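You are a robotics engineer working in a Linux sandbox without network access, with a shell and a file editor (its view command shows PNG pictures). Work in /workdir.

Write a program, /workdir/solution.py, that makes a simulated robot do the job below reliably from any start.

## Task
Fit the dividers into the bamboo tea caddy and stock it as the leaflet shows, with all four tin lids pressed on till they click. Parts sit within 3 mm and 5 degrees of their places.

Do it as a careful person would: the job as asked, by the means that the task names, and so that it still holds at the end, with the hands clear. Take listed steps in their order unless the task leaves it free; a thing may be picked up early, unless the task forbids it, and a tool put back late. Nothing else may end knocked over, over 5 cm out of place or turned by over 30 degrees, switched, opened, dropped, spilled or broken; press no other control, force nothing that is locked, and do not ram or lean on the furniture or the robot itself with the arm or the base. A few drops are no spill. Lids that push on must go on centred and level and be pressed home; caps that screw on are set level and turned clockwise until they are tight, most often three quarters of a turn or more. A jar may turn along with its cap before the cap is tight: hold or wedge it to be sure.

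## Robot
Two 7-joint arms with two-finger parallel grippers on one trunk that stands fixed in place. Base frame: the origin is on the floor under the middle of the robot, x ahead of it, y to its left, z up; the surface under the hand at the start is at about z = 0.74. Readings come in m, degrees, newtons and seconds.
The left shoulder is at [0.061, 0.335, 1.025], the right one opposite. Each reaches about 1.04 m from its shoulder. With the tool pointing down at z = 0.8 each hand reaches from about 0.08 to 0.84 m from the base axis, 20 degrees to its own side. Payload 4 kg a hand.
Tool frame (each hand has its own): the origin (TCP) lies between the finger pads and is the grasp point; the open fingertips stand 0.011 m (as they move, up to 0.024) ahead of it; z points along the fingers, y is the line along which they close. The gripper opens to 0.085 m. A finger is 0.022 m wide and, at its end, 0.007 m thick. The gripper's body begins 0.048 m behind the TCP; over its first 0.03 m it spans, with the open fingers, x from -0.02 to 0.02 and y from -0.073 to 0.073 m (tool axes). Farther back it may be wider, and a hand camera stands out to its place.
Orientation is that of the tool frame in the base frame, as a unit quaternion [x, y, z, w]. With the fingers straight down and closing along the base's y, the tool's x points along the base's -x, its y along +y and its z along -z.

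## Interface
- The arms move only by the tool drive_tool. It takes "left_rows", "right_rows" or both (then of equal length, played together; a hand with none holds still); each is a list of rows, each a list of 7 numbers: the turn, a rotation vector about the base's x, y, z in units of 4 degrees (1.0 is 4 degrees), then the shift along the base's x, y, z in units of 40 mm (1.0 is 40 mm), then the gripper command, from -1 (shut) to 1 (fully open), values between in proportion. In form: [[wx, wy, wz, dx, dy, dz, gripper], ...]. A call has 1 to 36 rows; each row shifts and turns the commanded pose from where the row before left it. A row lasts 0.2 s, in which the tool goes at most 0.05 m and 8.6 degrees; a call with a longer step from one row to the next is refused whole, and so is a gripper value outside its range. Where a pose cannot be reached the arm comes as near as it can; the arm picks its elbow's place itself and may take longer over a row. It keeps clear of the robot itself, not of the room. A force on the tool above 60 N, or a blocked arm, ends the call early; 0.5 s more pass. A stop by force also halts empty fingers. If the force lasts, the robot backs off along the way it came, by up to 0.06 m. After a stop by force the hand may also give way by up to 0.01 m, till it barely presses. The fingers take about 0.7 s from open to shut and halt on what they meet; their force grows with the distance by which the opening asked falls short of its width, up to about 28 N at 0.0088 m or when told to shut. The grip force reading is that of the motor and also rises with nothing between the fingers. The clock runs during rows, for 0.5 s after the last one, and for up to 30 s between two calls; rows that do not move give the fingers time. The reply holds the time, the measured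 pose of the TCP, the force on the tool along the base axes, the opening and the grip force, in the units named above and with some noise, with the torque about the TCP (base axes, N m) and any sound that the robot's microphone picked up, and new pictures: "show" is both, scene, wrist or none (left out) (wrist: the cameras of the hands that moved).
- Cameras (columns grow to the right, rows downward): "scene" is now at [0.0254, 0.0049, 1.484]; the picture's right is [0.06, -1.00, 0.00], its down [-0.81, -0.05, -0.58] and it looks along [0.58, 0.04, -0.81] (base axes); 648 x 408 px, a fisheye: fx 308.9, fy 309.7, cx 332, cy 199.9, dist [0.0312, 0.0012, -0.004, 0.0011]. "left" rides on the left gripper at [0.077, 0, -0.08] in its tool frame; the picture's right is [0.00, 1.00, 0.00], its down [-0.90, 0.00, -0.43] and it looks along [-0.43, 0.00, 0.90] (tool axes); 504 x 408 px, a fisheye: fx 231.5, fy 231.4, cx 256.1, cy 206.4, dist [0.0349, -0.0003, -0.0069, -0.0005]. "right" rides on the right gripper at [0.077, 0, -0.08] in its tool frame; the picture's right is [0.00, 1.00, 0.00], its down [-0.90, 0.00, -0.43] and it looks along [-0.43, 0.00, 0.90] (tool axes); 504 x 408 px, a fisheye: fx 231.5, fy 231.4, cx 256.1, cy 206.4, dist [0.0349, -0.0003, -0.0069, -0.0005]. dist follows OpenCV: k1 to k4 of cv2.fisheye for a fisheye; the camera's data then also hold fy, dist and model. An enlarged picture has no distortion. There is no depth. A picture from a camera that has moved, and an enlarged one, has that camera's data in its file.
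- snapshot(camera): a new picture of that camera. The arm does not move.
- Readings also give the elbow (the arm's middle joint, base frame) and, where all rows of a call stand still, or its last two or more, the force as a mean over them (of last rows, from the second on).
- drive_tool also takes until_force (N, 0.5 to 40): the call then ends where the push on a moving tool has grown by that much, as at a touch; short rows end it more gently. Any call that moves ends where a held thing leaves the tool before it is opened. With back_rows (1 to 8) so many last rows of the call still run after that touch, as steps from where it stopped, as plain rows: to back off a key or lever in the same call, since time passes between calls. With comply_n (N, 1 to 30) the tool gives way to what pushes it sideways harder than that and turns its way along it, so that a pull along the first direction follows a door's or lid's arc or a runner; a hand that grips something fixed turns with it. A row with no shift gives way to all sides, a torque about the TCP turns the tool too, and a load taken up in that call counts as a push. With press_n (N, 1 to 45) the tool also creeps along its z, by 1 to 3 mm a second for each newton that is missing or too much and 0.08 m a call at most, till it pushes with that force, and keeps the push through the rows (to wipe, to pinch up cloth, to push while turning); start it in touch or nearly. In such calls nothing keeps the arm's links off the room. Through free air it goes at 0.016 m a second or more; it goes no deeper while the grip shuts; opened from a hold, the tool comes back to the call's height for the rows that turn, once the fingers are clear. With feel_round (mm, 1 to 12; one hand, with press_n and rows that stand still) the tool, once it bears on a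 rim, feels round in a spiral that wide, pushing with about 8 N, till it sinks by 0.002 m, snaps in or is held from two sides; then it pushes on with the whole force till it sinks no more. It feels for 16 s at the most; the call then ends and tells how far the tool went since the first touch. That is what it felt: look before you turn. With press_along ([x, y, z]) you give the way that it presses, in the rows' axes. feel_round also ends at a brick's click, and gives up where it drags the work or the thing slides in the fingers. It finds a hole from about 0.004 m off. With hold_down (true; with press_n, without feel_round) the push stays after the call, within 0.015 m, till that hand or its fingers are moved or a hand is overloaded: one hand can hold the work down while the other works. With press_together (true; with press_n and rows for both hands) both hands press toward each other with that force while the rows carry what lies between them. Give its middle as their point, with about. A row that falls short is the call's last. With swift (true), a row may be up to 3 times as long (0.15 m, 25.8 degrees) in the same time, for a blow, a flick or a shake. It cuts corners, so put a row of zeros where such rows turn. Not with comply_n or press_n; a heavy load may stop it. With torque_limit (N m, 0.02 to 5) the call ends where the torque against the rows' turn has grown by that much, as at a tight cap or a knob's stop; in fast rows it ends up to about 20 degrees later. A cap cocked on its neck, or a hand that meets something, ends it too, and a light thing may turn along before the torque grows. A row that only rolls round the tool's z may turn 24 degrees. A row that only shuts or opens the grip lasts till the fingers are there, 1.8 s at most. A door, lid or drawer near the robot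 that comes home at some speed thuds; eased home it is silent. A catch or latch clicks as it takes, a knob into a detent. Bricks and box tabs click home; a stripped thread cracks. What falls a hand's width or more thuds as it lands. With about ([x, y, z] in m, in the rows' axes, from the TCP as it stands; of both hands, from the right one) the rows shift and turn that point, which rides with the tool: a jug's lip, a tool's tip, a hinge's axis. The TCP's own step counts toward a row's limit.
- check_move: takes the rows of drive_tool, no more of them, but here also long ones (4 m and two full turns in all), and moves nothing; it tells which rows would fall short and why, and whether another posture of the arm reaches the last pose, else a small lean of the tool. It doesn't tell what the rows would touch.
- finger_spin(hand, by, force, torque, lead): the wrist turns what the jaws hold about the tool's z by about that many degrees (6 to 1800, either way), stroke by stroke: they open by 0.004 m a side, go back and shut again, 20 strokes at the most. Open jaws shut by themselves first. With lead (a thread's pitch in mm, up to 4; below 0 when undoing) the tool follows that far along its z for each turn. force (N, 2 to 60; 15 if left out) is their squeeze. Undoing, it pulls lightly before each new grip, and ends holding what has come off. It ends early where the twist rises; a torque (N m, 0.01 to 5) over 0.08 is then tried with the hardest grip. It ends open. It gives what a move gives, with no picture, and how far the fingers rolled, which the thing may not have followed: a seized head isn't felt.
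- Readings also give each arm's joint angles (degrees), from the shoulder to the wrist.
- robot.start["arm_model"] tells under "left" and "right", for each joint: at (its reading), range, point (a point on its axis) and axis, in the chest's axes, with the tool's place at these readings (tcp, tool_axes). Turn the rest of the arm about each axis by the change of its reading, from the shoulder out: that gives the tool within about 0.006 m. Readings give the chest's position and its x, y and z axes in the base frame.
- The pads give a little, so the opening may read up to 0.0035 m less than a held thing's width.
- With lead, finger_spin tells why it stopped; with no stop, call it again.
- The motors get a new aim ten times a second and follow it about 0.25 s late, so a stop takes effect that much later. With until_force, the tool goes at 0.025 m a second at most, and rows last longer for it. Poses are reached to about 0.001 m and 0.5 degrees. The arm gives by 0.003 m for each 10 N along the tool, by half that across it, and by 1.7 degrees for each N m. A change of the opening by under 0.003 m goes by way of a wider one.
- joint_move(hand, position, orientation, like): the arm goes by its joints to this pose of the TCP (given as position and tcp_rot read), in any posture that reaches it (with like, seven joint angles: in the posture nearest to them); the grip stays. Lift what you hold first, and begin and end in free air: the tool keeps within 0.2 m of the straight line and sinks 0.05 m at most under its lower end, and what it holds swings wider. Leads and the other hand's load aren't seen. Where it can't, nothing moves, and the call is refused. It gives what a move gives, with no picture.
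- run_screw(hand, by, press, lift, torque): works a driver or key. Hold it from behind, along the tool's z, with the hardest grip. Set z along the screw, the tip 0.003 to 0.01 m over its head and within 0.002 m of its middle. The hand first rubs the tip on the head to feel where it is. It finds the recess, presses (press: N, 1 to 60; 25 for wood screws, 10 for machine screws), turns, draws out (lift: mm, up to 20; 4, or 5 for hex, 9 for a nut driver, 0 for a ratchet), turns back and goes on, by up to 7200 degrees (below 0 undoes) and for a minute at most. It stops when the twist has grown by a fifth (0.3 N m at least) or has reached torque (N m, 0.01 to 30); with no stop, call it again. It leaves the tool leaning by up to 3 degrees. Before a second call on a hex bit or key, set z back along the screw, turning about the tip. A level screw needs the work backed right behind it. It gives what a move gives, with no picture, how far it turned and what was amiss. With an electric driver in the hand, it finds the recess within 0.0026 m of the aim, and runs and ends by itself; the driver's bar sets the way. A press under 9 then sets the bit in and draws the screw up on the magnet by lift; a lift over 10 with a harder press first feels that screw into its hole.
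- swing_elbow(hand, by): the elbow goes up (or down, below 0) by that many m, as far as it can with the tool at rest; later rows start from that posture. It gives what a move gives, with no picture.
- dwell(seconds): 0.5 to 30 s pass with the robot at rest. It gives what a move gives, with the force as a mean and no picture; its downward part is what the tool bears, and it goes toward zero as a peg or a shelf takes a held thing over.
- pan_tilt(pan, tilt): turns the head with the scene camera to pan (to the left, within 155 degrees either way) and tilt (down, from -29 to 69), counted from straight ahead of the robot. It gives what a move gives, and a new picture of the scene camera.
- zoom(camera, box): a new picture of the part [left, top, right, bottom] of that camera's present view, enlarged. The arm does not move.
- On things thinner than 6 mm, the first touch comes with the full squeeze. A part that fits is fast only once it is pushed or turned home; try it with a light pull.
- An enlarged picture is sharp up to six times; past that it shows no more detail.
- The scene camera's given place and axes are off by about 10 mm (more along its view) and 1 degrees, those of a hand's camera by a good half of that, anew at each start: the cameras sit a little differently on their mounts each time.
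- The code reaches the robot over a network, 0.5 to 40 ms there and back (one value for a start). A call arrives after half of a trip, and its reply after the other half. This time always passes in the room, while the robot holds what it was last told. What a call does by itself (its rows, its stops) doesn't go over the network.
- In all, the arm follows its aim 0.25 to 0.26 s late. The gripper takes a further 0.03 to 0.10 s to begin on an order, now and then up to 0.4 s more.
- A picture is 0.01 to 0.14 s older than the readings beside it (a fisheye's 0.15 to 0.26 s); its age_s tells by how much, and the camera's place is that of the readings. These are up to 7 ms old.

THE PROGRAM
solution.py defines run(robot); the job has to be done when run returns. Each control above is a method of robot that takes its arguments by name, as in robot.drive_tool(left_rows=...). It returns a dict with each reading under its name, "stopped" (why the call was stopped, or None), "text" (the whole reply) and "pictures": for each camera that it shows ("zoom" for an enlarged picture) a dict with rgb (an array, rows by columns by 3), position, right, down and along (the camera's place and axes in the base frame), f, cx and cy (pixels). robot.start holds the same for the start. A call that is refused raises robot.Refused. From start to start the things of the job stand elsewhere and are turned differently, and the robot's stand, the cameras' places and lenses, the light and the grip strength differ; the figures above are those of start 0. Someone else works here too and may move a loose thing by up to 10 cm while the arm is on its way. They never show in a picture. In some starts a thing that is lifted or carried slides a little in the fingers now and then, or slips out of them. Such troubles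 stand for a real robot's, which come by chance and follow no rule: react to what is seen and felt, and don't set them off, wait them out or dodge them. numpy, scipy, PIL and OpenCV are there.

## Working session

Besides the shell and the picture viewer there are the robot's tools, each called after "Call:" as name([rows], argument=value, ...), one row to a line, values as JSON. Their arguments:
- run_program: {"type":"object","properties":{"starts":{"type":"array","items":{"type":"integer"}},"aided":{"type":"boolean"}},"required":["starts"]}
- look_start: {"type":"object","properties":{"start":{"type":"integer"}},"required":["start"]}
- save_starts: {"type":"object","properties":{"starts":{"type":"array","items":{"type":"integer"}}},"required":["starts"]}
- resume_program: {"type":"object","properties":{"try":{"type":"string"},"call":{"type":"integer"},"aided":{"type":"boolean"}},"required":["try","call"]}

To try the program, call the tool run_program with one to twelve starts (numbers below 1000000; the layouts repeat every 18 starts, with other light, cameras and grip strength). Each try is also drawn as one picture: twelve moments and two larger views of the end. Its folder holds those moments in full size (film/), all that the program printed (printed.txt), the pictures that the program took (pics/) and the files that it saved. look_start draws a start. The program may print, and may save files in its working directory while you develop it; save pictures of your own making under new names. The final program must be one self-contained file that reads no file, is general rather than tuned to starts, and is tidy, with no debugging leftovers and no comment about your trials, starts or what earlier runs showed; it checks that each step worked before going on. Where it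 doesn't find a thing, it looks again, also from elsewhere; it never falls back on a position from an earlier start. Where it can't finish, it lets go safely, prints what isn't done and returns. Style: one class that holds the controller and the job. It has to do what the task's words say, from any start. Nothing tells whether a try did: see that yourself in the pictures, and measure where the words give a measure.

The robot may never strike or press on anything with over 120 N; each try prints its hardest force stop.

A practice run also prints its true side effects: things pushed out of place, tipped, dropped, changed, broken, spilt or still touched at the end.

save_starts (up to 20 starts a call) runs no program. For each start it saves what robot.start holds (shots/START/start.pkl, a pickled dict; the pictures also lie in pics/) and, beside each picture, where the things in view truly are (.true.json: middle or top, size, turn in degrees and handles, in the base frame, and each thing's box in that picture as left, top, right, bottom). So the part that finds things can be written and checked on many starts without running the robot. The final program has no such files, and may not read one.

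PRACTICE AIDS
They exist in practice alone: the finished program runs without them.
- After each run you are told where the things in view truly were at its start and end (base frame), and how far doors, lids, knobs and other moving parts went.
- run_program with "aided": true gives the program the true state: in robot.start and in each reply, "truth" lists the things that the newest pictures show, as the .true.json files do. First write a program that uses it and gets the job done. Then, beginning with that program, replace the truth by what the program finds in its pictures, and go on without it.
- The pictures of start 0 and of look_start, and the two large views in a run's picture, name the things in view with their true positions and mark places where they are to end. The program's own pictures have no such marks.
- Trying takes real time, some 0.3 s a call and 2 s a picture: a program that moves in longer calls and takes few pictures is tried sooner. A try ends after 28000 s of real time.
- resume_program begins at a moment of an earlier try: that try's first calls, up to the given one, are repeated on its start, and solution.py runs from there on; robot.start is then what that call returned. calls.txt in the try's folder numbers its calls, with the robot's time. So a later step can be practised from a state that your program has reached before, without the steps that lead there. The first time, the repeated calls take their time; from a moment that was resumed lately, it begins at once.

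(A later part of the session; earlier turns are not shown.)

```bash
cd /workdir/runs/; cut -c1-330 032_start300/dev.txt | grep -v "fit \|look #\|search" | head -40; grep -h "ASIDE" 02[34]*/dev.txt | cut -c1-60 | sort | uniq -c | head; grep -h "pick short" 02[34]*/dev.txt | awk '{print $6}' | sort -n | tail -5
```

```text
  LOST at [570.4 431.2 865.7 | 0.7 -2.4 -2.1]
  LOST truth [('long divider', [0.589, 0.493, 0.748], 3.0, 104)]
  FOUND True long divider/0 [589.4 493.4 744.2 | -178.3 0.2 -14.7] TRUE-err [ 0.4 -0.2 -1.4] yaw -1.3 tilt 104 [3, 5, 7, 9, 11] cpu 57
== long divider #12 t=209.6 real 117 cpu 58
  via left cost 2.6 lean 10 to [ 0.635  0.035  0.795 92.836 10.     0.   ]
  pick long divider left cost 1.6 room 0.008 from [ 0.634  0.489  0.766  1.728  0.22  14.742] (0.3) to [ 0.635  0.035  0.795 92.836 10.     0.   ] (0.0) 
  !! Trying again: something has been moved.
  via left cost 2.6 lean 10 to [ 0.635  0.035  0.795 92.836 10.     0.   ]
  pick long divider left cost 1.6 room 0.008 from [ 0.634  0.489  0.766  1.728  0.22  14.742] (0.3) to [ 0.635  0.035  0.795 92.836 10.     0.   ] (0.0) 
     #20 t=229.0 drive_tool {'until_force': 6} ([0.6342, 0.4882, 0.7738], [-0.3, 0.2, 1.4], 0.0524) stopped in row 3 (left hand): touch 
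  !! Trying again: the fingers met something beside the long divider.
  via left cost 4.6 lean 10 to [ 0.635  0.035  0.795 92.836 10.     0.   ]
  pick long divider left cost 3.6 room 0.008 from [ 0.634  0.489  0.768  1.658  0.202 14.742] (2.3) to [ 0.635  0.035  0.795 92.836 10.     0.   ] (0.0) 
     #28 t=247.5 drive_tool {'until_force': 6} ([0.6338, 0.4875, 0.7741], [0.0, 0.7, 0.3], 0.0523) stopped in row 4 (left hand): touch 
  !! Trying again: the fingers met something beside the long divider.
  SLIDE [588.2 494.0 745.3 | -178.3 0.2 -14.7] [0.03  0.017 0.   ]
     #35 t=265.7 drive_tool {'until_force': 3} ([0.5892, 0.4865, 0.7734], [0.5, -1.0, 0.6], 0.0) stopped in row 8 (left hand): touch 
     #36 t=268.7 drive_tool {'press_n': 4, 'press_along': [0, 0, -1]} ([0.6186, 0.5037, 0.7731], [-1.6, -0.5, 4.3], 0.0)  
  !! Trying again: the long divider could not be gripped.
  LOST at [588.2 494.0 745.3 | -178.3 0.2 -14.7]
  LOST truth [('long divider', [0.617, 0.51, 0.748], 4.0, 104)]
  FOUND True long divider/0 [617.0 510.2 743.3 | -177.1 0.2 -13.9] TRUE-err [ 0.  -0.4 -2.3] yaw -1.1 tilt 104 [42, 44, 46, 48, 50] cpu 51
  via left cost 2.6 lean 10 to [ 0.635  0.035  0.795 92.836 10.     0.   ]
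  pick long divider left cost 1.6 room 0.008 from [ 0.662  0.507  0.765  2.904  0.186 13.856] (0.3) to [ 0.635  0.035  0.795 92.836 10.     0.   ] (0.0) 
    closed {'left': ([-1.5, -0.4, 2.2], 0.044, [-6, 58, 9, 68, 8, 53, 3])}
  picked 0.044 37.9 [-1.5, -0.4, 2.2]
    lifted {'left_force': [-0.9, 0.2, -0.3], 'left_mean force': [0.07, 0.25, -0.31], 'left_gripper_force': 37.5}
    meeting 0.7267945858112529 180 [  0.5    0.     0.95  33.68   4.91 -31.12]
    closed {'left': ([0.3, 0.9, 0.5], 0.044, [30, 21, -3, 109, -21, 21, -47]), 'right': ([-0.5, -0.8, -0.2], 0.0052, [-19, 51, -38, 90, -33, 64, 40])}
    lifted {'right_force': [0.8, 0.6, -0.9], 'right_mean force': [-0.02, -0.07, -0.32], 'right_gripper_force': 41.2}
    held [-0.9 0.3 -0.3 | 0.0 -1.3 -0.2] TRUE-err [-0.3 -1.6 -0.1] yaw 0.0 tilt 1 caddy TRUE-err [-0.4  0.2 -0.8] yaw -0.1 tilt 0 
    held [1.3 0.5 -0.3 | -0.1 -1.4 -0.0] TRUE-err [-0.6  1.4 -0.4] yaw -0.0 tilt 0 caddy TRUE-err [-0.5  0.1 -0.9] yaw -0.1 tilt 0 
     #84 t=397.3 drive_tool {'until_force': 12} ([0.6352, 0.0374, 0.8122], [1.0, 1.8, 0.5], 0.0045) stopped in row 11 (right hand): touch 
    held [-1.9 0.3 0.5 | -0.2 5.5 -0.0] TRUE-err [-0.7  0.9 -0.1] yaw 0.1 tilt 6 caddy TRUE-err [-0.5  0.3 -0.6] yaw -0.1 tilt 0 SLID
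     #93 t=410.0 drive_tool {'until_force': 8} ([0.6353, 0.0341, 0.7945], [-0.7, 0.2, 0.4], 0.0047) stopped in row 7 (right hand): touch 
== short divider #97 t=415.5 real 485 cpu 115
  !! Stopped: dev limit. Not done: short divider, short divider, short divider, black tin, blue tin, orange tin, pink tin, lid, lid, lid, lid, red packet, green packet, yellow packet, purple packet, stirrer pot, the last check
END t=427.1 real 491 cpu 115
      1   pick green packet right cost 2.2 room 0.02 from [  0.777  
      1   pick stirrer pot left cost 0.1 room 0.02 from [ 0.524  0.3
      1   pick stirrer pot left cost 2.3 room 0.02 from [  0.818   0
      1   pick yellow packet left cost 0.4 room 0.02 from [  0.619  
      1   pick yellow packet left cost 0.4 room 0.02 from [ 0.548  0
0.4
0.5
0.7
1.6
3.8
```

```bash
cd /workdir && cat solution.py && wc -l main.py && awk 'length>120' main.py | wc -l && ls runs | tail -15 && cat dev/wrap.py
```

```text
import sys,os
sys.path.insert(0,'/workdir/dev')
import wrap
def run(robot):
    n=int(os.getcwd().split('start')[-1])
    k,lim={300:(64,1),301:(150,4),303:(653,16),304:(527,13),305:(253,6)}[n]
    wrap.go(robot,limit=lim,state=f'/workdir/runs/031_start{n}/state{k:04d}.pkl')
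1595 main.py
0
026_start261
026_start262
026_start265
026_start267
027_start225
028_start223
029_start226
030_start229
031_start300
031_start301
031_start302
031_start303
031_start304
031_start305
032_start300
"""development wrapper: logs what main.py does"""
import sys, time, pickle, traceback, functools, importlib, copy
sys.path.insert(0,'/workdir')
import numpy as np
import main as M
np.set_printoptions(suppress=True,linewidth=200)
M.tilt_of=lambda F:np.degrees(np.arccos(min(F[2,2],1)))
LOG=open('dev.txt','w')
def log(*a): print(*a,file=LOG,flush=True)
M.print=lambda *a:(log('  !!',*a),print(*a))
def fs(F): 
    e=M.Rotation.from_matrix(F[:3,:3]).as_euler('ZYX',degrees=True); return f"[{F[0,3]*1e3:.1f} {F[1,3]*1e3:.1f} {F[2,3]*1e3:.1f} | {e[0]:.1f} {e[1]:.1f} {e[2]:.1f}]"
class Tap:
    def __init__(s,r): s.r=r; s.start=r.start; s.Refused=r.Refused; s.n=0; s.truth=[]; s.keys=set(r.start)
    def __getattr__(s,n):
        def f(**k):
            o=getattr(s.r,n)(**k); s.n+=1
            if o.get('truth'): s.truth=o['truth']
            extra={a:b for a,b in o.items() if a not in s.keys and a not in('truth','taken') and 'mean force' not in a and 'joints allow' not in a and not a.startswith('stopped')}
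            h=[a[:-5] for a in k if a.endswith('_rows')]
            if o.get('stopped') or extra or 'press_n' in k:
                log(f"     #{s.n} t={o.get('time_s')} {n}",{a:b for a,b in k.items() if 'rows' not in a},*[(o[x+'_position'],o[x+'_force'],o[x+'_finger_gap']) for x in h],(o.get('stopped') or '').split('; the commanded')[0].replace('the force on the tool changed by as much as was asked','touch'),extra or '')
            return o
        return f
_fit=M.fit; _search=M.search; QUIET=[0]
ALL={**M.KINDS,**{f'{n}/{i}':f for n,k in M.KINDS.items() for i,f in enumerate(getattr(k,'fallen',[]))}}
def kname(w): return next((n for n,k in ALL.items() if k.wire is w),'caddy+')
def fit(wire,F,views,spread,*a,**k):
    r=_fit(wire,F,views,spread,*a,**k)
    if not QUIET[0]: log(f"      fit {kname(wire)} q={r.quality:.2f} n={r.count} d={fs(M.inverse(F)@r.F)}")
    return r
def search(kind,views,area,*a,**k):
    R=_search(kind,views,area,*a,**k); r=R[0]
    if not QUIET[0] and (area[2]-area[0]>.36 or r.score<.6): log(f"      search {kname(kind.wire)} {r.score:.2f} {fs(r.F)}",[round(float(x.score),2) for x in R[1:]])
    return R
M.fit=fit; M.search=search
class Job(M.TeaCaddyJob):
    def true(s,t):
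        c=[u for u in s.robot.truth if t.name.split()[0] in u['name'] and t.name.split()[-1] in u['name']]
        if not c: return ''
        u=min(c,key=lambda u:np.linalg.norm(u['centre'][:2]-t.F[:2,3]))
        F=M.frame(u['centre'],u['yaw']); mid=M.apply(t.F@getattr(t.kind,'rest',np.eye(4)),[.0285,0,.022] if t.name=='caddy' else [0,0,M.KINDS[t.name].height/2])
        return f"TRUE-err {((mid-u['centre'])*1e3).round(1)} yaw {M.wrap(M.yaw_of(t.F)-u['yaw'],90) if t.kind.turn else 0:.1f} tilt {u['tilt']}"
    def look(s,c):
        v=super().look(c); v.n=s.robot.n
        d={k:x for k,x in vars(v).items()}; d.pop('rgb')
        pickle.dump(dict(view=d,things=dump(s.things),held=s.held and (kname(s.held.thing.kind.wire),s.held_frame()),truth=s.robot.truth,table=s.table,gains=s.gains,pose=None if c=='scene' else s.pose(c)),open(f'view{v.n:04d}.pkl','wb'))
        if s.things[2:]: log(f"    look #{v.n} {c}",'' if c=='scene' else f"land {fs(M.inverse(s.aim[c])@s.pose(c))} j {np.round(s.now[c+'_joint angles']).astype(int)}")
        return v
    def calibrate(s,c,v,fixed=None):
        QUIET[0]=1
        try: F=super().calibrate(c,v,fixed)
        finally: QUIET[0]=0
        log('calib',c,fs(s.mount[c]),fs(F)); return F
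    def survey(s):
        if s.state: return True
        super().survey()
        for t in s.things: log('  ',t.name,fs(t.F),s.true(t))
        return True
    def save(s):
        pickle.dump(dict(things=dump(s.things),mount=s.mount,table=s.table,gap=s.gap,gains=s.gains,aim=s.aim,parked=s.parked,lost=s.lost and [t is s.lost for t in s.things].index(True)),open(f'state{s.robot.n:04d}.pkl','wb'))
    def load(s,fn):
        D=pickle.load(open(fn,'rb')); s.things=undump(D.pop('things')); s.caddy=s.things[0]; vars(s).update(D); s.lost=s.lost and s.things[s.lost]
    def head(s,name): log(f"== {name} #{s.robot.n} t={s.now['time_s']} real {time.time()-s.t0:.0f} cpu {time.process_time()-s.c0:.0f}"); s.save()
    def stock(s,parts,base,place):
        s.head(parts[0].name)
        if s.limit is not None and s.done()>=s.limit: raise LookupError('dev limit')
        super().stock(parts,base,place)
    def done(s): return sum((t.place is not None)+(t.kind is M.KINDS['shut tin']) for t in s.things)
    def review(s):
        s.head('review'); r=super().review(); log('  FINAL',final(s.robot.truth)); return r
    def grip(s,p):
        if p.first: log(f'  via {p.first.hand} cost {p.cost:.1f} lean {np.degrees(np.arcsin(p.grasp[2,0])):.0f} to {p.put.station.round(3)}'); p.first.put=p.put; return super().grip(p)
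        log(f"  pick {p.thing.name} {p.hand} cost {p.cost:.1f} room {p.room} from {p.pick.station.round(3)} ({p.pick.cost:.1f}) to {p.put.station.round(3)} ({p.put.cost:.1f})",'ASIDE' if p.aside is not None else '')
        super().grip(p); log('  picked',s.now[p.hand+'_finger_gap'],s.now[p.hand+'_gripper_force'],s.now[p.hand+'_force'])
    def inspect(s,c):
        super().inspect(c); d=M.inverse(s.held.gripped)@s.held.F
        log('    held',fs(d),s.true(s.held.thing),'caddy',s.true(s.caddy),'SLID' if np.linalg.norm(d[:3,3])>.003 or M.tilt_of(d)>2.5 else '')
    def recover(s):
        t=s.lost
        if t:
            log('  LOST at',fs(t.F)); s.look('scene'); log('  LOST truth',[(u['name'],np.round(u['centre'],3).tolist(),u['yaw'],u['tilt']) for u in s.robot.truth if t.name.split()[0] in u['name'] and t.name.split()[-1] in u['name']])
        super().recover()
    def locate_fallen(s,t,views,*a):
        QUIET[0]=1; c=time.process_time()
        try: r=super().locate_fallen(t,views,*a)
        finally: QUIET[0]=0
        log(f'  FOUND {r} {kname(t.kind.wire)}',t.F is not None and fs(t.F),s.true(t) if t.F is not None else '',[v.n for v in views],f'cpu {time.process_time()-c:.0f}'); return r
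    def meeting(s,*a):
        r=super().meeting(*a)
        if s.held: log('    meeting',r.cost,getattr(r,'turn',0),np.round(getattr(r,'station',0),2))
        return r
    def close_on(s,*a):
        super().close_on(*a); log('    closed',{h:(s.now[h+'_force'],s.now[h+'_finger_gap'],np.round(s.now[h+'_joint angles']).astype(int).tolist()) for h in M.SHOULDER if h not in s.parked})
    def lift_off(s):
        h=s.held.hand
        try: super().lift_off()
        finally: log('    lifted',{k:v for k,v in s.now.items() if k.startswith(h) and 'force' in k})
    def way_to_open_table(s,t):
        r=super().way_to_open_table(t); log('  SLIDE',fs(t.F),r.round(3)); return r
    def settle(s):
        n=s.robot.n; super().settle(); log('    settle',(s.robot.n-n)//2,((s.held_frame()-s.caddy.F@s.held.thing.goal)[:3,3]*1e3).round(1))
    def misfit(s,t,views):
        r=super().misfit(t,views); log(f'  misfit {t.name} {r*1e3:.1f}',fs(M.inverse(s.caddy.F@t.goal)@t.F),s.true(t)); return r
def dump(T): return [(t.name,t.F,t.place,t.goal,kname(t.kind.wire)) for t in T]
def undump(T): return [M.NS(name=n,kind=ALL[k],F=F,place=p,goal=g,grips=0) for n,F,p,g,k in T]
def final(T):
    """true errors of tins and packets, in the frame of the dividers"""
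    try:
        c=[u for u in T if 'caddy' in u['name']][0]; L=[u for u in T if 'long' in u['name']][0]
        C=M.frame(c['centre'],c['yaw'])@M.frame([-.0285,0,0]); out=[]
        for n,b,p in STEPS0[4:]:
            u=[u for u in T if n.split()[0] in u['name'] and n!='lid']
            if u: out.append(n[:3]+str(((M.apply(M.inverse(C),u[0]['centre'])-p[:3,3])[:2]*1e3).round(1)))
        return ' '.join(out)
    except Exception as e: return repr(e)
STEPS0=list(M.STEPS)
def go(robot,limit=None,state=None,lost=None):
    j=Job(Tap(robot)); j.t0=time.time(); j.c0=time.process_time(); j.limit=limit; j.state=state
    try:
        if state: j.load(state); M.STEPS[:]=M.STEPS[j.done():]
        if lost:
            j.lost=min((t for t in j.loose() if t.name==lost[0]),key=lambda t:np.linalg.norm(t.F[:2,3]-lost[1][:2])); j.lost.F=M.frame(lost[1]); j.parked=set()
            for h in M.SHOULDER: j.aim[h]=j.pose(h); j.gap[h]=max(j.now[h+'_finger_gap'],0)
        if state and j.lost: j.recover()
        j.run()
    except Exception: log(traceback.format_exc()); print(traceback.format_exc())
    log(f"END t={j.now['time_s']} real {time.time()-j.t0:.0f} cpu {time.process_time()-j.c0:.0f}")
```

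```bash
cd /workdir && sed -n 1,420p main.py
```

```text
"""Fits the dividers into the bamboo tea caddy and stocks it as the leaflet shows.

Lengths are in metres and angles in degrees. A thing's frame lies in the middle of its
underside. A hand's frame lies at the TCP, with x toward its camera and z toward the wrist.
A station is a pose of the hand, written as [x, y, z, heading, lean, roll].
"""
from contextlib import suppress
from functools import lru_cache
from types import SimpleNamespace as NS

import cv2
import numpy as np
from scipy.ndimage import gaussian_filter1d
from scipy.optimize import least_squares
from scipy.spatial.transform import Rotation

EX, EY, UP = np.eye(3)
LIFT = np.eye(6)[2]
HALF_TURN = np.diag([-1., -1., 1., 1.])


# ---------------------------------------------------------------- frames

def frame(position=(0, 0, 0), yaw=0., pitch=0., roll=0.):
    (cy, cp, cr), (sy, sp, sr) = (f(np.radians([yaw, pitch, roll])) for f in (np.cos, np.sin))
    x, y, z = position
    return np.array([[cy * cp, cy * sp * sr - sy * cr, cy * sp * cr + sy * sr, x],
                     [sy * cp, sy * sp * sr + cy * cr, sy * sp * cr - cy * sr, y],
                     [-sp, cp * sr, cp * cr, z], [0, 0, 0, 1]])


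def nudge(step):
    """The frame for a small step: three shifts in millimetres, then a rotation vector."""
    F = frame(np.asarray(step[:3]) / 1000)
    F[:3, :3] = Rotation.from_rotvec(step[3:], degrees=True).as_matrix()
    return F


def inverse(F):
    return np.linalg.inv(F)


def apply(F, points):
    return np.asarray(points) @ F[:3, :3].T + F[:3, 3]


def yaw_of(F):
    return np.degrees(np.arctan2(F[1, 0], F[0, 0]))


def apart(F, G):
    """The level distance between two frames."""
    return np.hypot(*(F - G)[:2, 3])


def wrap(angle, period=360):
    return (angle + period / 2) % period - period / 2


def hand_frame(station):
    return frame(station[:3], station[3], -station[4], station[5])


# ---------------------------------------------------------------- shapes
# A wire is an array of edge points, each with its place, its direction and two face normals.
# A point shows as an edge where exactly one of its two faces is turned toward the camera.

def edges(points, along, face=UP, other=-UP):
    return np.stack(np.broadcast_arrays(points, along, face, other), 1).astype(float)


def line(a, b, face=UP, other=-UP, step=.003):
    a, b = np.array(a, float), np.array(b, float)
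    length = np.linalg.norm(b - a)
    n = max(1, round(length / step))
    return edges(a + np.outer((np.arange(n) + .5) / n, b - a), (b - a) / length, face, other)


def rectangle(hx, hy, z, face=None, step=.003):
    """With a face (1 up, -1 down, 0 hidden) it is where that face meets upright walls; without, it always shows."""
    corners = np.array([[hx, -hy, z], [hx, hy, z], [-hx, hy, z], [-hx, -hy, z]])
    return np.vstack([line(a, b, *((UP, -UP) if face is None else (out, face * UP)), step)
                      for a, b, out in zip(corners, np.roll(corners, -1, 0), (EX, EY, -EX, -EY))])


def circle(r, z, face=None, x=0., n=60):
    angle = np.arange(n) * 2 * np.pi / n
    out = np.c_[np.cos(angle), np.sin(angle), np.zeros(n)]
    return edges(out * r + [x, 0, z], np.cross(UP, out), *((UP, -UP) if face is None else (out, face * UP)))


def patch(inner, outer, z, x=0.):
    return np.vstack([circle(r, z, x=x, n=16) for r in np.linspace(inner, outer, 3)])


def strip(x0, x1, hy, z):
    return np.vstack([line([x0, y, z], [x1, y, z]) for y in np.linspace(-hy, hy, 5)])


def posts(hx, hy, top, step):
    return np.vstack([line([a * hx, b * hy, 0], [a * hx, b * hy, top], a * EX, b * EY, step)
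                      for a in (1, -1) for b in (1, -1)])


def flanks(r, bottom, top, step=.005):
    out = circle(1, 0, n=72)[:, 0]
    return np.vstack([line(r * (a + b) / 2 + bottom * UP, r * (a + b) / 2 + top * UP, a, b, step)
                      for a, b in zip(out, np.roll(out, 1, 0))])


def box(hx, hy, top):
    return np.vstack([rectangle(hx, hy, top, 1), rectangle(hx, hy, 0, -1), posts(hx, hy, top, .003)])


def can(r, bottom, top):
    return np.vstack([circle(r, top, 1), circle(r, bottom, -1), flanks(r, bottom, top, .003)])


def placed(wire, F):
    return np.concatenate([apply(F, wire[:, :1]), wire[:, 1:] @ F[:3, :3].T], 1)


def block(x, y, z, radius=0.):
    """A solid from its three spans; the radius rounds its upright edges."""
    lo, hi = np.sort([x, y, z]).T
    return NS(middle=(lo + hi) / 2, half=(hi - lo) / 2, radius=radius)


def drum(r, bottom, top, x=0.):
    return block((x - r, x + r), (-r, r), (bottom, top), r)


def skin(solid, step):
    """Points all over the surface of a solid."""
    axes = [np.linspace(-h, h, int(np.ceil(2 * h / step)) + 1) for h in solid.half]
    points = np.stack(np.meshgrid(*axes), -1).reshape(-1, 3)
    points = points[np.isclose(abs(points), solid.half).any(1)]
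    if solid.radius:
        points[:, :2] *= solid.radius / np.maximum(np.linalg.norm(points[:, :2], axis=1, keepdims=True), solid.radius)
    return points + solid.middle


def distance(points, F, solid):
    """How far each point lies outside a solid of a thing at F."""
    q = abs(apply(inverse(F), points) - solid.middle) - solid.half + [solid.radius, solid.radius, 0]
    side = np.hypot(*np.maximum(q[:, :2], 0).T) + np.minimum(q[:, :2].max(1), 0) - solid.radius
    return np.hypot(np.maximum(side, 0), np.maximum(q[:, 2], 0)) + np.minimum(np.maximum(side, q[:, 2]), 0)


def crowding(points, solids, daring=0):
    """A cost that grows as the points come near the solids; infinite where they would touch, or, if daring, nudge."""
    cost = 0.
    for F, solid in solids:
        near = points[(abs(points - apply(F, solid.middle)) < abs(F[:3, :3]) @ solid.half + .012).all(1)]
        gap = distance(near, F, solid).min() if len(near) else 1.
        if gap < .002 * (1 - daring):
            return np.inf
        cost += 3 * max(1 - gap / .012, 0) ** 2
    return cost


# ---------------------------------------------------------------- the robot

SHOULDER = {'left': np.array([.06, .33, 1.025]), 'right': np.array([.06, -.33, 1.025])}
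OTHER, SIDE = {'left': 'right', 'right': 'left'}, {'left': 1, 'right': -1}
UPPER_ARM, FOREARM, HAND = .4208, .3143, .3095
REACH = .722                 # shoulder to wrist, a little short of the straight arm
POSTURE = [-50, 15, 0, 90, 0, 75, 0]
OPEN = .085
TOOL = np.diag([1., -1., -1., 1.])
HAND_BODY = [block((-.02, .02), (-.073, .073), (.05, .095)), drum(.0375, .09, .13), drum(.048, .13, .31),
             block((-.056, -.03), (-.018, .018), (.078, .125)), block((.03, .098), (-.018, .018), (.076, .12)),
             block((0, .08), (-.045, .045), (.13, .17))]


def fingertip(gap):
    """How far the fingertips stand ahead of the TCP."""
    return np.sqrt(.0575 ** 2 - (gap / 2 - .0057) ** 2) - .033


def fingers(gap):
    """The solids of both fingers at an opening."""
    tip, inner = -fingertip(gap), gap / 2
    return [block((-x, x), (side * y0, side * y1), (z0, z1)) for side in (1, -1) for x, y0, y1, z0, z1 in (
        (.011, inner, inner + .008, tip, tip + .04), (.011, inner, inner + .014, tip + .006, tip + .045),
        (.018, inner, inner + .033, tip + .042, tip + .065), (.02, 0, inner + .033, .049, .09))]


@lru_cache
def hand_skin(*gaps):
    return np.vstack([skin(s, .008) for gap in gaps for s in fingers(gap)] + [skin(s, .016) for s in HAND_BODY])


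def wrist_of(station):
    return apply(hand_frame(station), HAND * UP)


def bearing(hand, point):
    x, y, _ = point - SHOULDER[hand]
    return np.degrees(np.arctan2(y, x))


def station_of(hand, F):
    ahead = bearing(hand, apply(F, HAND * UP))
    lean, roll = np.degrees([np.arcsin(np.clip(F[2, 0], -1, 1)), np.arctan2(F[2, 1], F[2, 2])])
    return np.array([*F[:3, 3], ahead + wrap(yaw_of(F) - ahead), lean, roll])


def within_reach(hand, station):
    """The station, drawn in level toward the shoulder as far as the arm needs."""
    arm = wrist_of(station) - SHOULDER[hand]
    excess = 1 - np.sqrt(REACH ** 2 - arm[2] ** 2) / np.hypot(*arm[:2])
    return station - np.r_[arm[:2] * max(excess, 0), 0, 0, 0, 0]


def strain(hand, station):
    """How near a station is to the limits of the arm; infinite beyond them. The hand has to droop from the forearm."""
    wrist = wrist_of(station)
    arm = wrist - SHOULDER[hand]
    length, twist = np.linalg.norm(arm), abs(station[3] - bearing(hand, wrist))
    if not .28 < length < REACH + 1e-6 or twist > 150 or wrist[0] < .22:
        return np.inf
    bend = np.arccos((FOREARM ** 2 + length ** 2 - UPPER_ARM ** 2) / (2 * FOREARM * length))
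    forearm = frame(yaw=bearing(hand, wrist), pitch=np.degrees(bend - np.arcsin(arm[2] / length)))
    back, _, droop = np.degrees(np.arcsin(hand_frame(station)[:3, 2] @ forearm[:3, :3] * (1 - 1e-9)))
    if back > 20 or droop < 8:
        return np.inf
    return (twist / 150) ** 4 + max(length - .69, .38 - length, 0) / .04 + max(25 - droop, 0) / 10


def column(hand, station, top):
    """The way up from a station to a height: straight while the arm reaches, then drawn in."""
    heights = np.linspace(station[2], max(top, station[2]), int(max(top - station[2], 0) / .012) + 2)
    return [within_reach(hand, np.r_[station[:2], z, station[3:]]) for z in heights]


def blend(a, b, t, pull=0.):
    """A station between two others. The wrist goes straight, or in a bow pulled toward the robot."""
    station = a + t * (b - a)
    station[:2] += (wrist_of(a) + t * (wrist_of(b) - wrist_of(a)) - wrist_of(station))[:2]
    station[0] -= pull * np.sin(np.pi * t)
    return station


def paced(way, step, eased=False):
    """Stations along a way, one for each row, at most a step apart."""
    way = np.array(way)
    moves = np.diff(way, axis=0)
    turns = np.hypot(moves[:, 3], moves[:, 4]) + abs(moves[:, 5])
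    rows = np.maximum(np.linalg.norm(moves[:, :3], axis=1) / step, turns / 8)
    done = np.r_[0, np.cumsum(rows + 1e-9)]
    count = int(done[-1] * 1.34) + 2 if eased else int(done[-1]) + 1
    t = np.arange(1, count + 1) / count
    if eased:
        t = np.where(t < .25, 8 / 3 * t ** 2, np.where(t > .75, 1 - 8 / 3 * (1 - t) ** 2, 4 / 3 * t - 1 / 6))
    return list(np.stack([np.interp(t * done[-1], done, values) for values in way.T], 1))


# ---------------------------------------------------------------- the things
# A colour is (hue, hue tolerance, least and most saturation, least and most brightness).
# A cue is (wire, colour, sign): a level wire that lies on an edge (no colour), on that colour, or off it.

TABLE = .74
RIM, FLOOR, PITCH, RING, LID_SEAT = .044, .008, .069, .174, .0565
BROWN, WALNUT, POWDER = (23, 12, .25, .7, .2, .68), (20, 14, .28, 1, 0, .62), (15, 14, .2, .65, .1, .5)
WHITE, STEEL, MIRROR = (0, 180, 0, .18, .72, 1), (0, 180, 0, .16, .3, 1), (0, 180, 0, .45, .1, 1)
STICKS, BAMBOO, SHADE = (40, 8, .27, .7, .1, .9), (37, 13, .35, .85, .4, 1), (0, 180, 0, 1, 0, .45)
CANTS = 0, 15, -15, 30, -30
SUGAR, CREAM = (0, 180, 0, .2, .65, 1), (45, 40, 0, .33, .65, 1)


def cue(wire, colour=None, sign=1):
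    return NS(wire=wire, colour=colour, sign=sign)


def part(family, turn, height, width, depth, solids, cues, wire, **traits):
    """A kind of part, which looks the same after its turn (0: round).

    The fingers close across its width and reach down its sides by the depth.
    """
    usual = dict(play=False,                   # whether its place in the caddy leaves it free to be off centre
                 squeeze=.01,                  # by how much the fingers are asked to close on it
                 rooms=(.02, .012, .006),      # by how much they open beyond its width, the safest first
                 offsets=(0,),                 # where along its x it may be gripped
                 leans=range(0, 61, 10),       # how the hand may tilt about the line on which the fingers close
                 cants=(0,),                   # and across that line
                 slants=(0,),                  # how it may lie propped up
                 marks=())                     # cues that tell its two ends apart
    kind = NS(family=family, turn=turn, height=height, width=width, depth=depth, solids=solids, cues=cues, wire=wire,
              fallen=[], leeway=np.array([3, 3, 8, 8, 8, 4 * bool(turn)]), **{**usual, **traits})
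    kind.upright, kind.rest = kind, np.eye(4)
    return kind


def may_lie(kind, rest, height, width, depth, turn=360, **traits):
    """Adds a way in which a part lies after a fall. The rest is its usual frame in the frame of the lying part."""
    points = apply(rest, np.vstack([skin(s, .004) for s in kind.solids]))
    bounds = block(*zip(points.min(0), points.max(0)))
    lying = part(kind.family, turn, height, width, depth, [bounds], squeeze=kind.squeeze, **traits)
    lying.upright, lying.rest = kind, rest
    if turn and not kind.turn:        # a round thing on its side looks the same however it has rolled
        lying.leeway[3] = 0
    kind.fallen.append(lying)
    return kind


def tin(body, powder):
    rim, rest = np.vstack([circle(.0285, .062), circle(.0255, .062)]), frame([-.031, 0, .0285], pitch=90)
    kind = part('tin', 0, .062, .057, .015, [drum(.0285, 0, .062)], play=True,
                cues=[cue(rim), cue(circle(.027, .062), body), cue(patch(.004, .014, .052), powder)],
                wire=np.vstack([rim, circle(.0285, 0, 0), flanks(.0285, 0, .062)]))
    bottom, body_wire = patch(.004, .02, .062), can(.0285, 0, .062)
    may_lie(kind, frame([0, 0, .062], pitch=180), .062, .057, .015, turn=0, leans=(30, 40, 50), wire=body_wire,
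            cues=[cue(circle(.0285, .062)), cue(bottom, body), cue(bottom, powder, -1)])
    end, lettering = placed(patch(.002, .01, .058), rest), strip(.016, .025, .016, .055)
    return may_lie(kind, rest, .057, .057, .04, offsets=(0, -.015), cants=CANTS, wire=placed(body_wire, rest),
                   cues=[cue(rectangle(.031, .0285, .0285)), cue(strip(-.025, .025, .014, .054), body),
                         cue(rectangle(.045, .04, .0285), body, -1)],
                   marks=[cue(end, powder), cue(placed(end, HALF_TURN), powder, -1),
                          cue(lettering, body, -1), cue(placed(lettering, HALF_TURN), body)])


def packet(colour):
    half, height = .0274, .115
    top, side = rectangle(half, half, height), 2 * half
    kind = part('packet', 90, height, .056, .028, [block((-.028, .028), (-.028, .028), (0, height))],
                squeeze=.007, play=True, cues=[cue(top), cue(patch(.008, .024, height), colour)],
                wire=np.vstack([top, rectangle(half, half, 0, 0), posts(half, half, height, .005)]))
    return may_lie(kind, frame([-height / 2, 0, half], pitch=90), side, .056, .032, offsets=(0, -.025, -.045),
                   cants=CANTS[:3], wire=box(height / 2, half, side),
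                   cues=[cue(rectangle(height / 2, half, side)), cue(rectangle(.054, .024, side), colour)],
                   marks=[cue(circle(.0165, side, x=-.0105), colour, -1), cue(strip(.012, .019, .015, side), colour)])


def divider(half, offsets, slots, slots_up):
    def along(x0, x1, z=.044):
        return line([x0, 0, z], [x1, 0, z])

    top = rectangle(half, .0025, .044)
    cues = [cue(top), cue(along(-half, half), BROWN), cue(along(-half, half, .02), WALNUT)]
    cues += [cue(along(side * x, side * (x + .012)), WALNUT, sign)
             for side in (1, -1) for x, sign in ((half - .014, 1), (half + .004, -1))]
    notches = [x + d for x in slots for d in (-.004, .004) if slots_up and x]
    ends = [line([x, -.0012, .044], [x, .0012, .044], step=.0004) for x in (half, -half, *notches)]
    kind = part('divider', 180, .044, .005, .022, [block((-half, half), (-.0025, .0025), (0, .044))],
                offsets=offsets, cues=cues,
                wire=np.vstack([top, rectangle(half, .0025, 0, 0), posts(half, .0025, .044, .0015), *ends]))
    slot_sides = [line([x + d, 0, .005], [x + d, .02 if slots_up else -.02, .005], step=.0008)
                  for x in slots for d in (-.0028, .0028)]
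    return may_lie(kind, frame([0, -.022, .0025], roll=-90), .005, .044, .0045, slants=(0, 25, -25, 50, -50),
                   rooms=(.008, .004), offsets=[s * x for s in (1, -1) for x in np.arange(.045, half - .01, .014)],
                   wire=np.vstack([box(half, .022, .005), *slot_sides]),
                   cues=[cue(rectangle(half, .022, .005)), cue(rectangle(half - .005, .016, .005), WALNUT),
                         cue(rectangle(half + .007, .03, .005), WALNUT, -1)])


def lid(family='lid', z=0.):
    """A lid with its knob, at a height: on its own, or as the top of a shut tin."""
    top = circle(.0285, z + .0075)
    return part(family, 0, z + .023, .018, .0125, [drum(.0285, 0, z + .0075), drum(.009, z + .0075, z + .023)],
                play=True, wire=np.vstack([top, flanks(.009, z + .01, z + .021, .002)]),
                cues=[cue(top), cue(circle(.009, z + .02)), cue(patch(.002, .006, z + .02), BROWN),
                      cue(patch(.018, .025, z + .0075), STEEL)])


def loose_lid():
    """A lid, which may also lie upside down, aslant on its knob."""
    rest, wire = frame([-.003, 0, .022], pitch=147), np.vstack([circle(.023, 0), circle(.028, .0055)])
    return may_lie(lid(), rest, .035, .057, .027, wire=placed(wire, rest),
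                   cues=[cue(circle(.028, .017) * [.84, 1, 1]), cue(circle(.023, .022, x=-.0036) * [.84, 1, 1]),
                         cue(patch(.002, .014, .022), MIRROR)])


def pot():
    rest = frame([-.024, 0, .02], pitch=90)
    kind = part('pot', 0, .098, .04, .056, [drum(.02, 0, .06), drum(.013, .06, .098)],
                cues=[cue(circle(.0115, .097)), cue(circle(.0195, .06)), cue(patch(.003, .011, .097), STICKS),
                      cue(patch(.002, .009, .08), STICKS), cue(circle(.0165, .06), SHADE)],
                wire=np.vstack([circle(.019, .06), circle(.0115, .097, n=30), circle(.0197, 0, 0),
                                flanks(.0197, 0, .06)]))
    wire = np.vstack([flanks(.0197, 0, .06), circle(.0197, 0, -1), circle(.0197, .06, 0),
                      flanks(.012, .064, .097, .0015), circle(.012, .097, 1, n=30)])
    return may_lie(kind, rest, .04, .04, .031, cants=CANTS[:3], wire=placed(wire, rest),
                   cues=[cue(placed(rectangle(.03, .0197, .02), frame([.006, 0, 0]))),
                         cue(strip(-.018, .03, .006, .038), STEEL), cue(strip(.042, .068, .007, .029), STICKS),
                         cue(placed(rectangle(.0185, .012, .024), frame([.0545, 0, 0])))])


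def caddy():
    rim = np.vstack([rectangle(.1455, .0765, RIM, step=.004), rectangle(.1355, .0665, RIM, step=.004)])
    walls = [block((s * .1355, s * .1455), (-.0765, .0765), (0, RIM)) for s in (1, -1)]
    walls += [block((-.1455, .1455), (s * .0665, s * .0765), (0, RIM)) for s in (1, -1)]
    wood = np.vstack([rectangle(.14, .071, RIM), rectangle(.1, .03, RIM)])
    return NS(family='caddy', turn=180, wire=rim, cues=[cue(rim), cue(wood, BAMBOO)],
              ring=np.vstack([circle(.021, .023, x=RING), circle(.0257, .026, x=RING)]),
              solids=[*walls, block((-.1355, .1355), (-.0665, .0665), (0, FLOOR)), drum(.026, 0, .026, RING)])


def leaflet():
    def across(t):
        return line([.147 * t, -.2125, .005 + .265 * t], [.147 * t, .2125, .005 + .265 * t], step=.006)

    sides = [line([0, y, .005], [.147, y, .27], step=.006) for y in (-.2125, .2125)]
    return NS(family='leaflet', turn=360, wire=np.vstack([across(0), across(1), *sides]),
              cues=[cue(across(0)), cue(across(1))] + [cue(across(t), WHITE) for t in (.3, .6, .95)],
              solids=[block((.147 * k / 8, .16), (-.215, .215), (.27 * k / 8, .27 * (k + 1) / 8)) for k in range(8)])


KINDS = {
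    'caddy': caddy(), 'leaflet': leaflet(),
    'red packet': packet((0, 10, .55, 1, .4, 1)), 'green packet': packet((128, 22, .45, 1, .25, 1)),
    'yellow packet': packet((52, 12, .55, 1, .6, 1)), 'purple packet': packet((275, 22, .4, 1, .3, 1)),
    'black tin': tin((0, 180, 0, .4, 0, .3), POWDER), 'blue tin': tin((218, 16, .22, 1, .2, 1), SUGAR),
    'orange tin': tin((21, 8, .5, 1, .4, 1), POWDER), 'pink tin': tin((-8, 18, .17, .6, .5, 1), CREAM),
    'lid': loose_lid(), 'shut tin': lid('tin', LID_SEAT), 'stirrer pot': pot(),
    'long divider': divider(.139, [0], (-PITCH, 0, PITCH), slots_up=True),
    'short divider': divider(.07, [.024, -.024, .048, -.048], [0], slots_up=False),
}

# The leaflet's steps in their order: the part, what takes it, and where. The caddy's x points at its ring.
```

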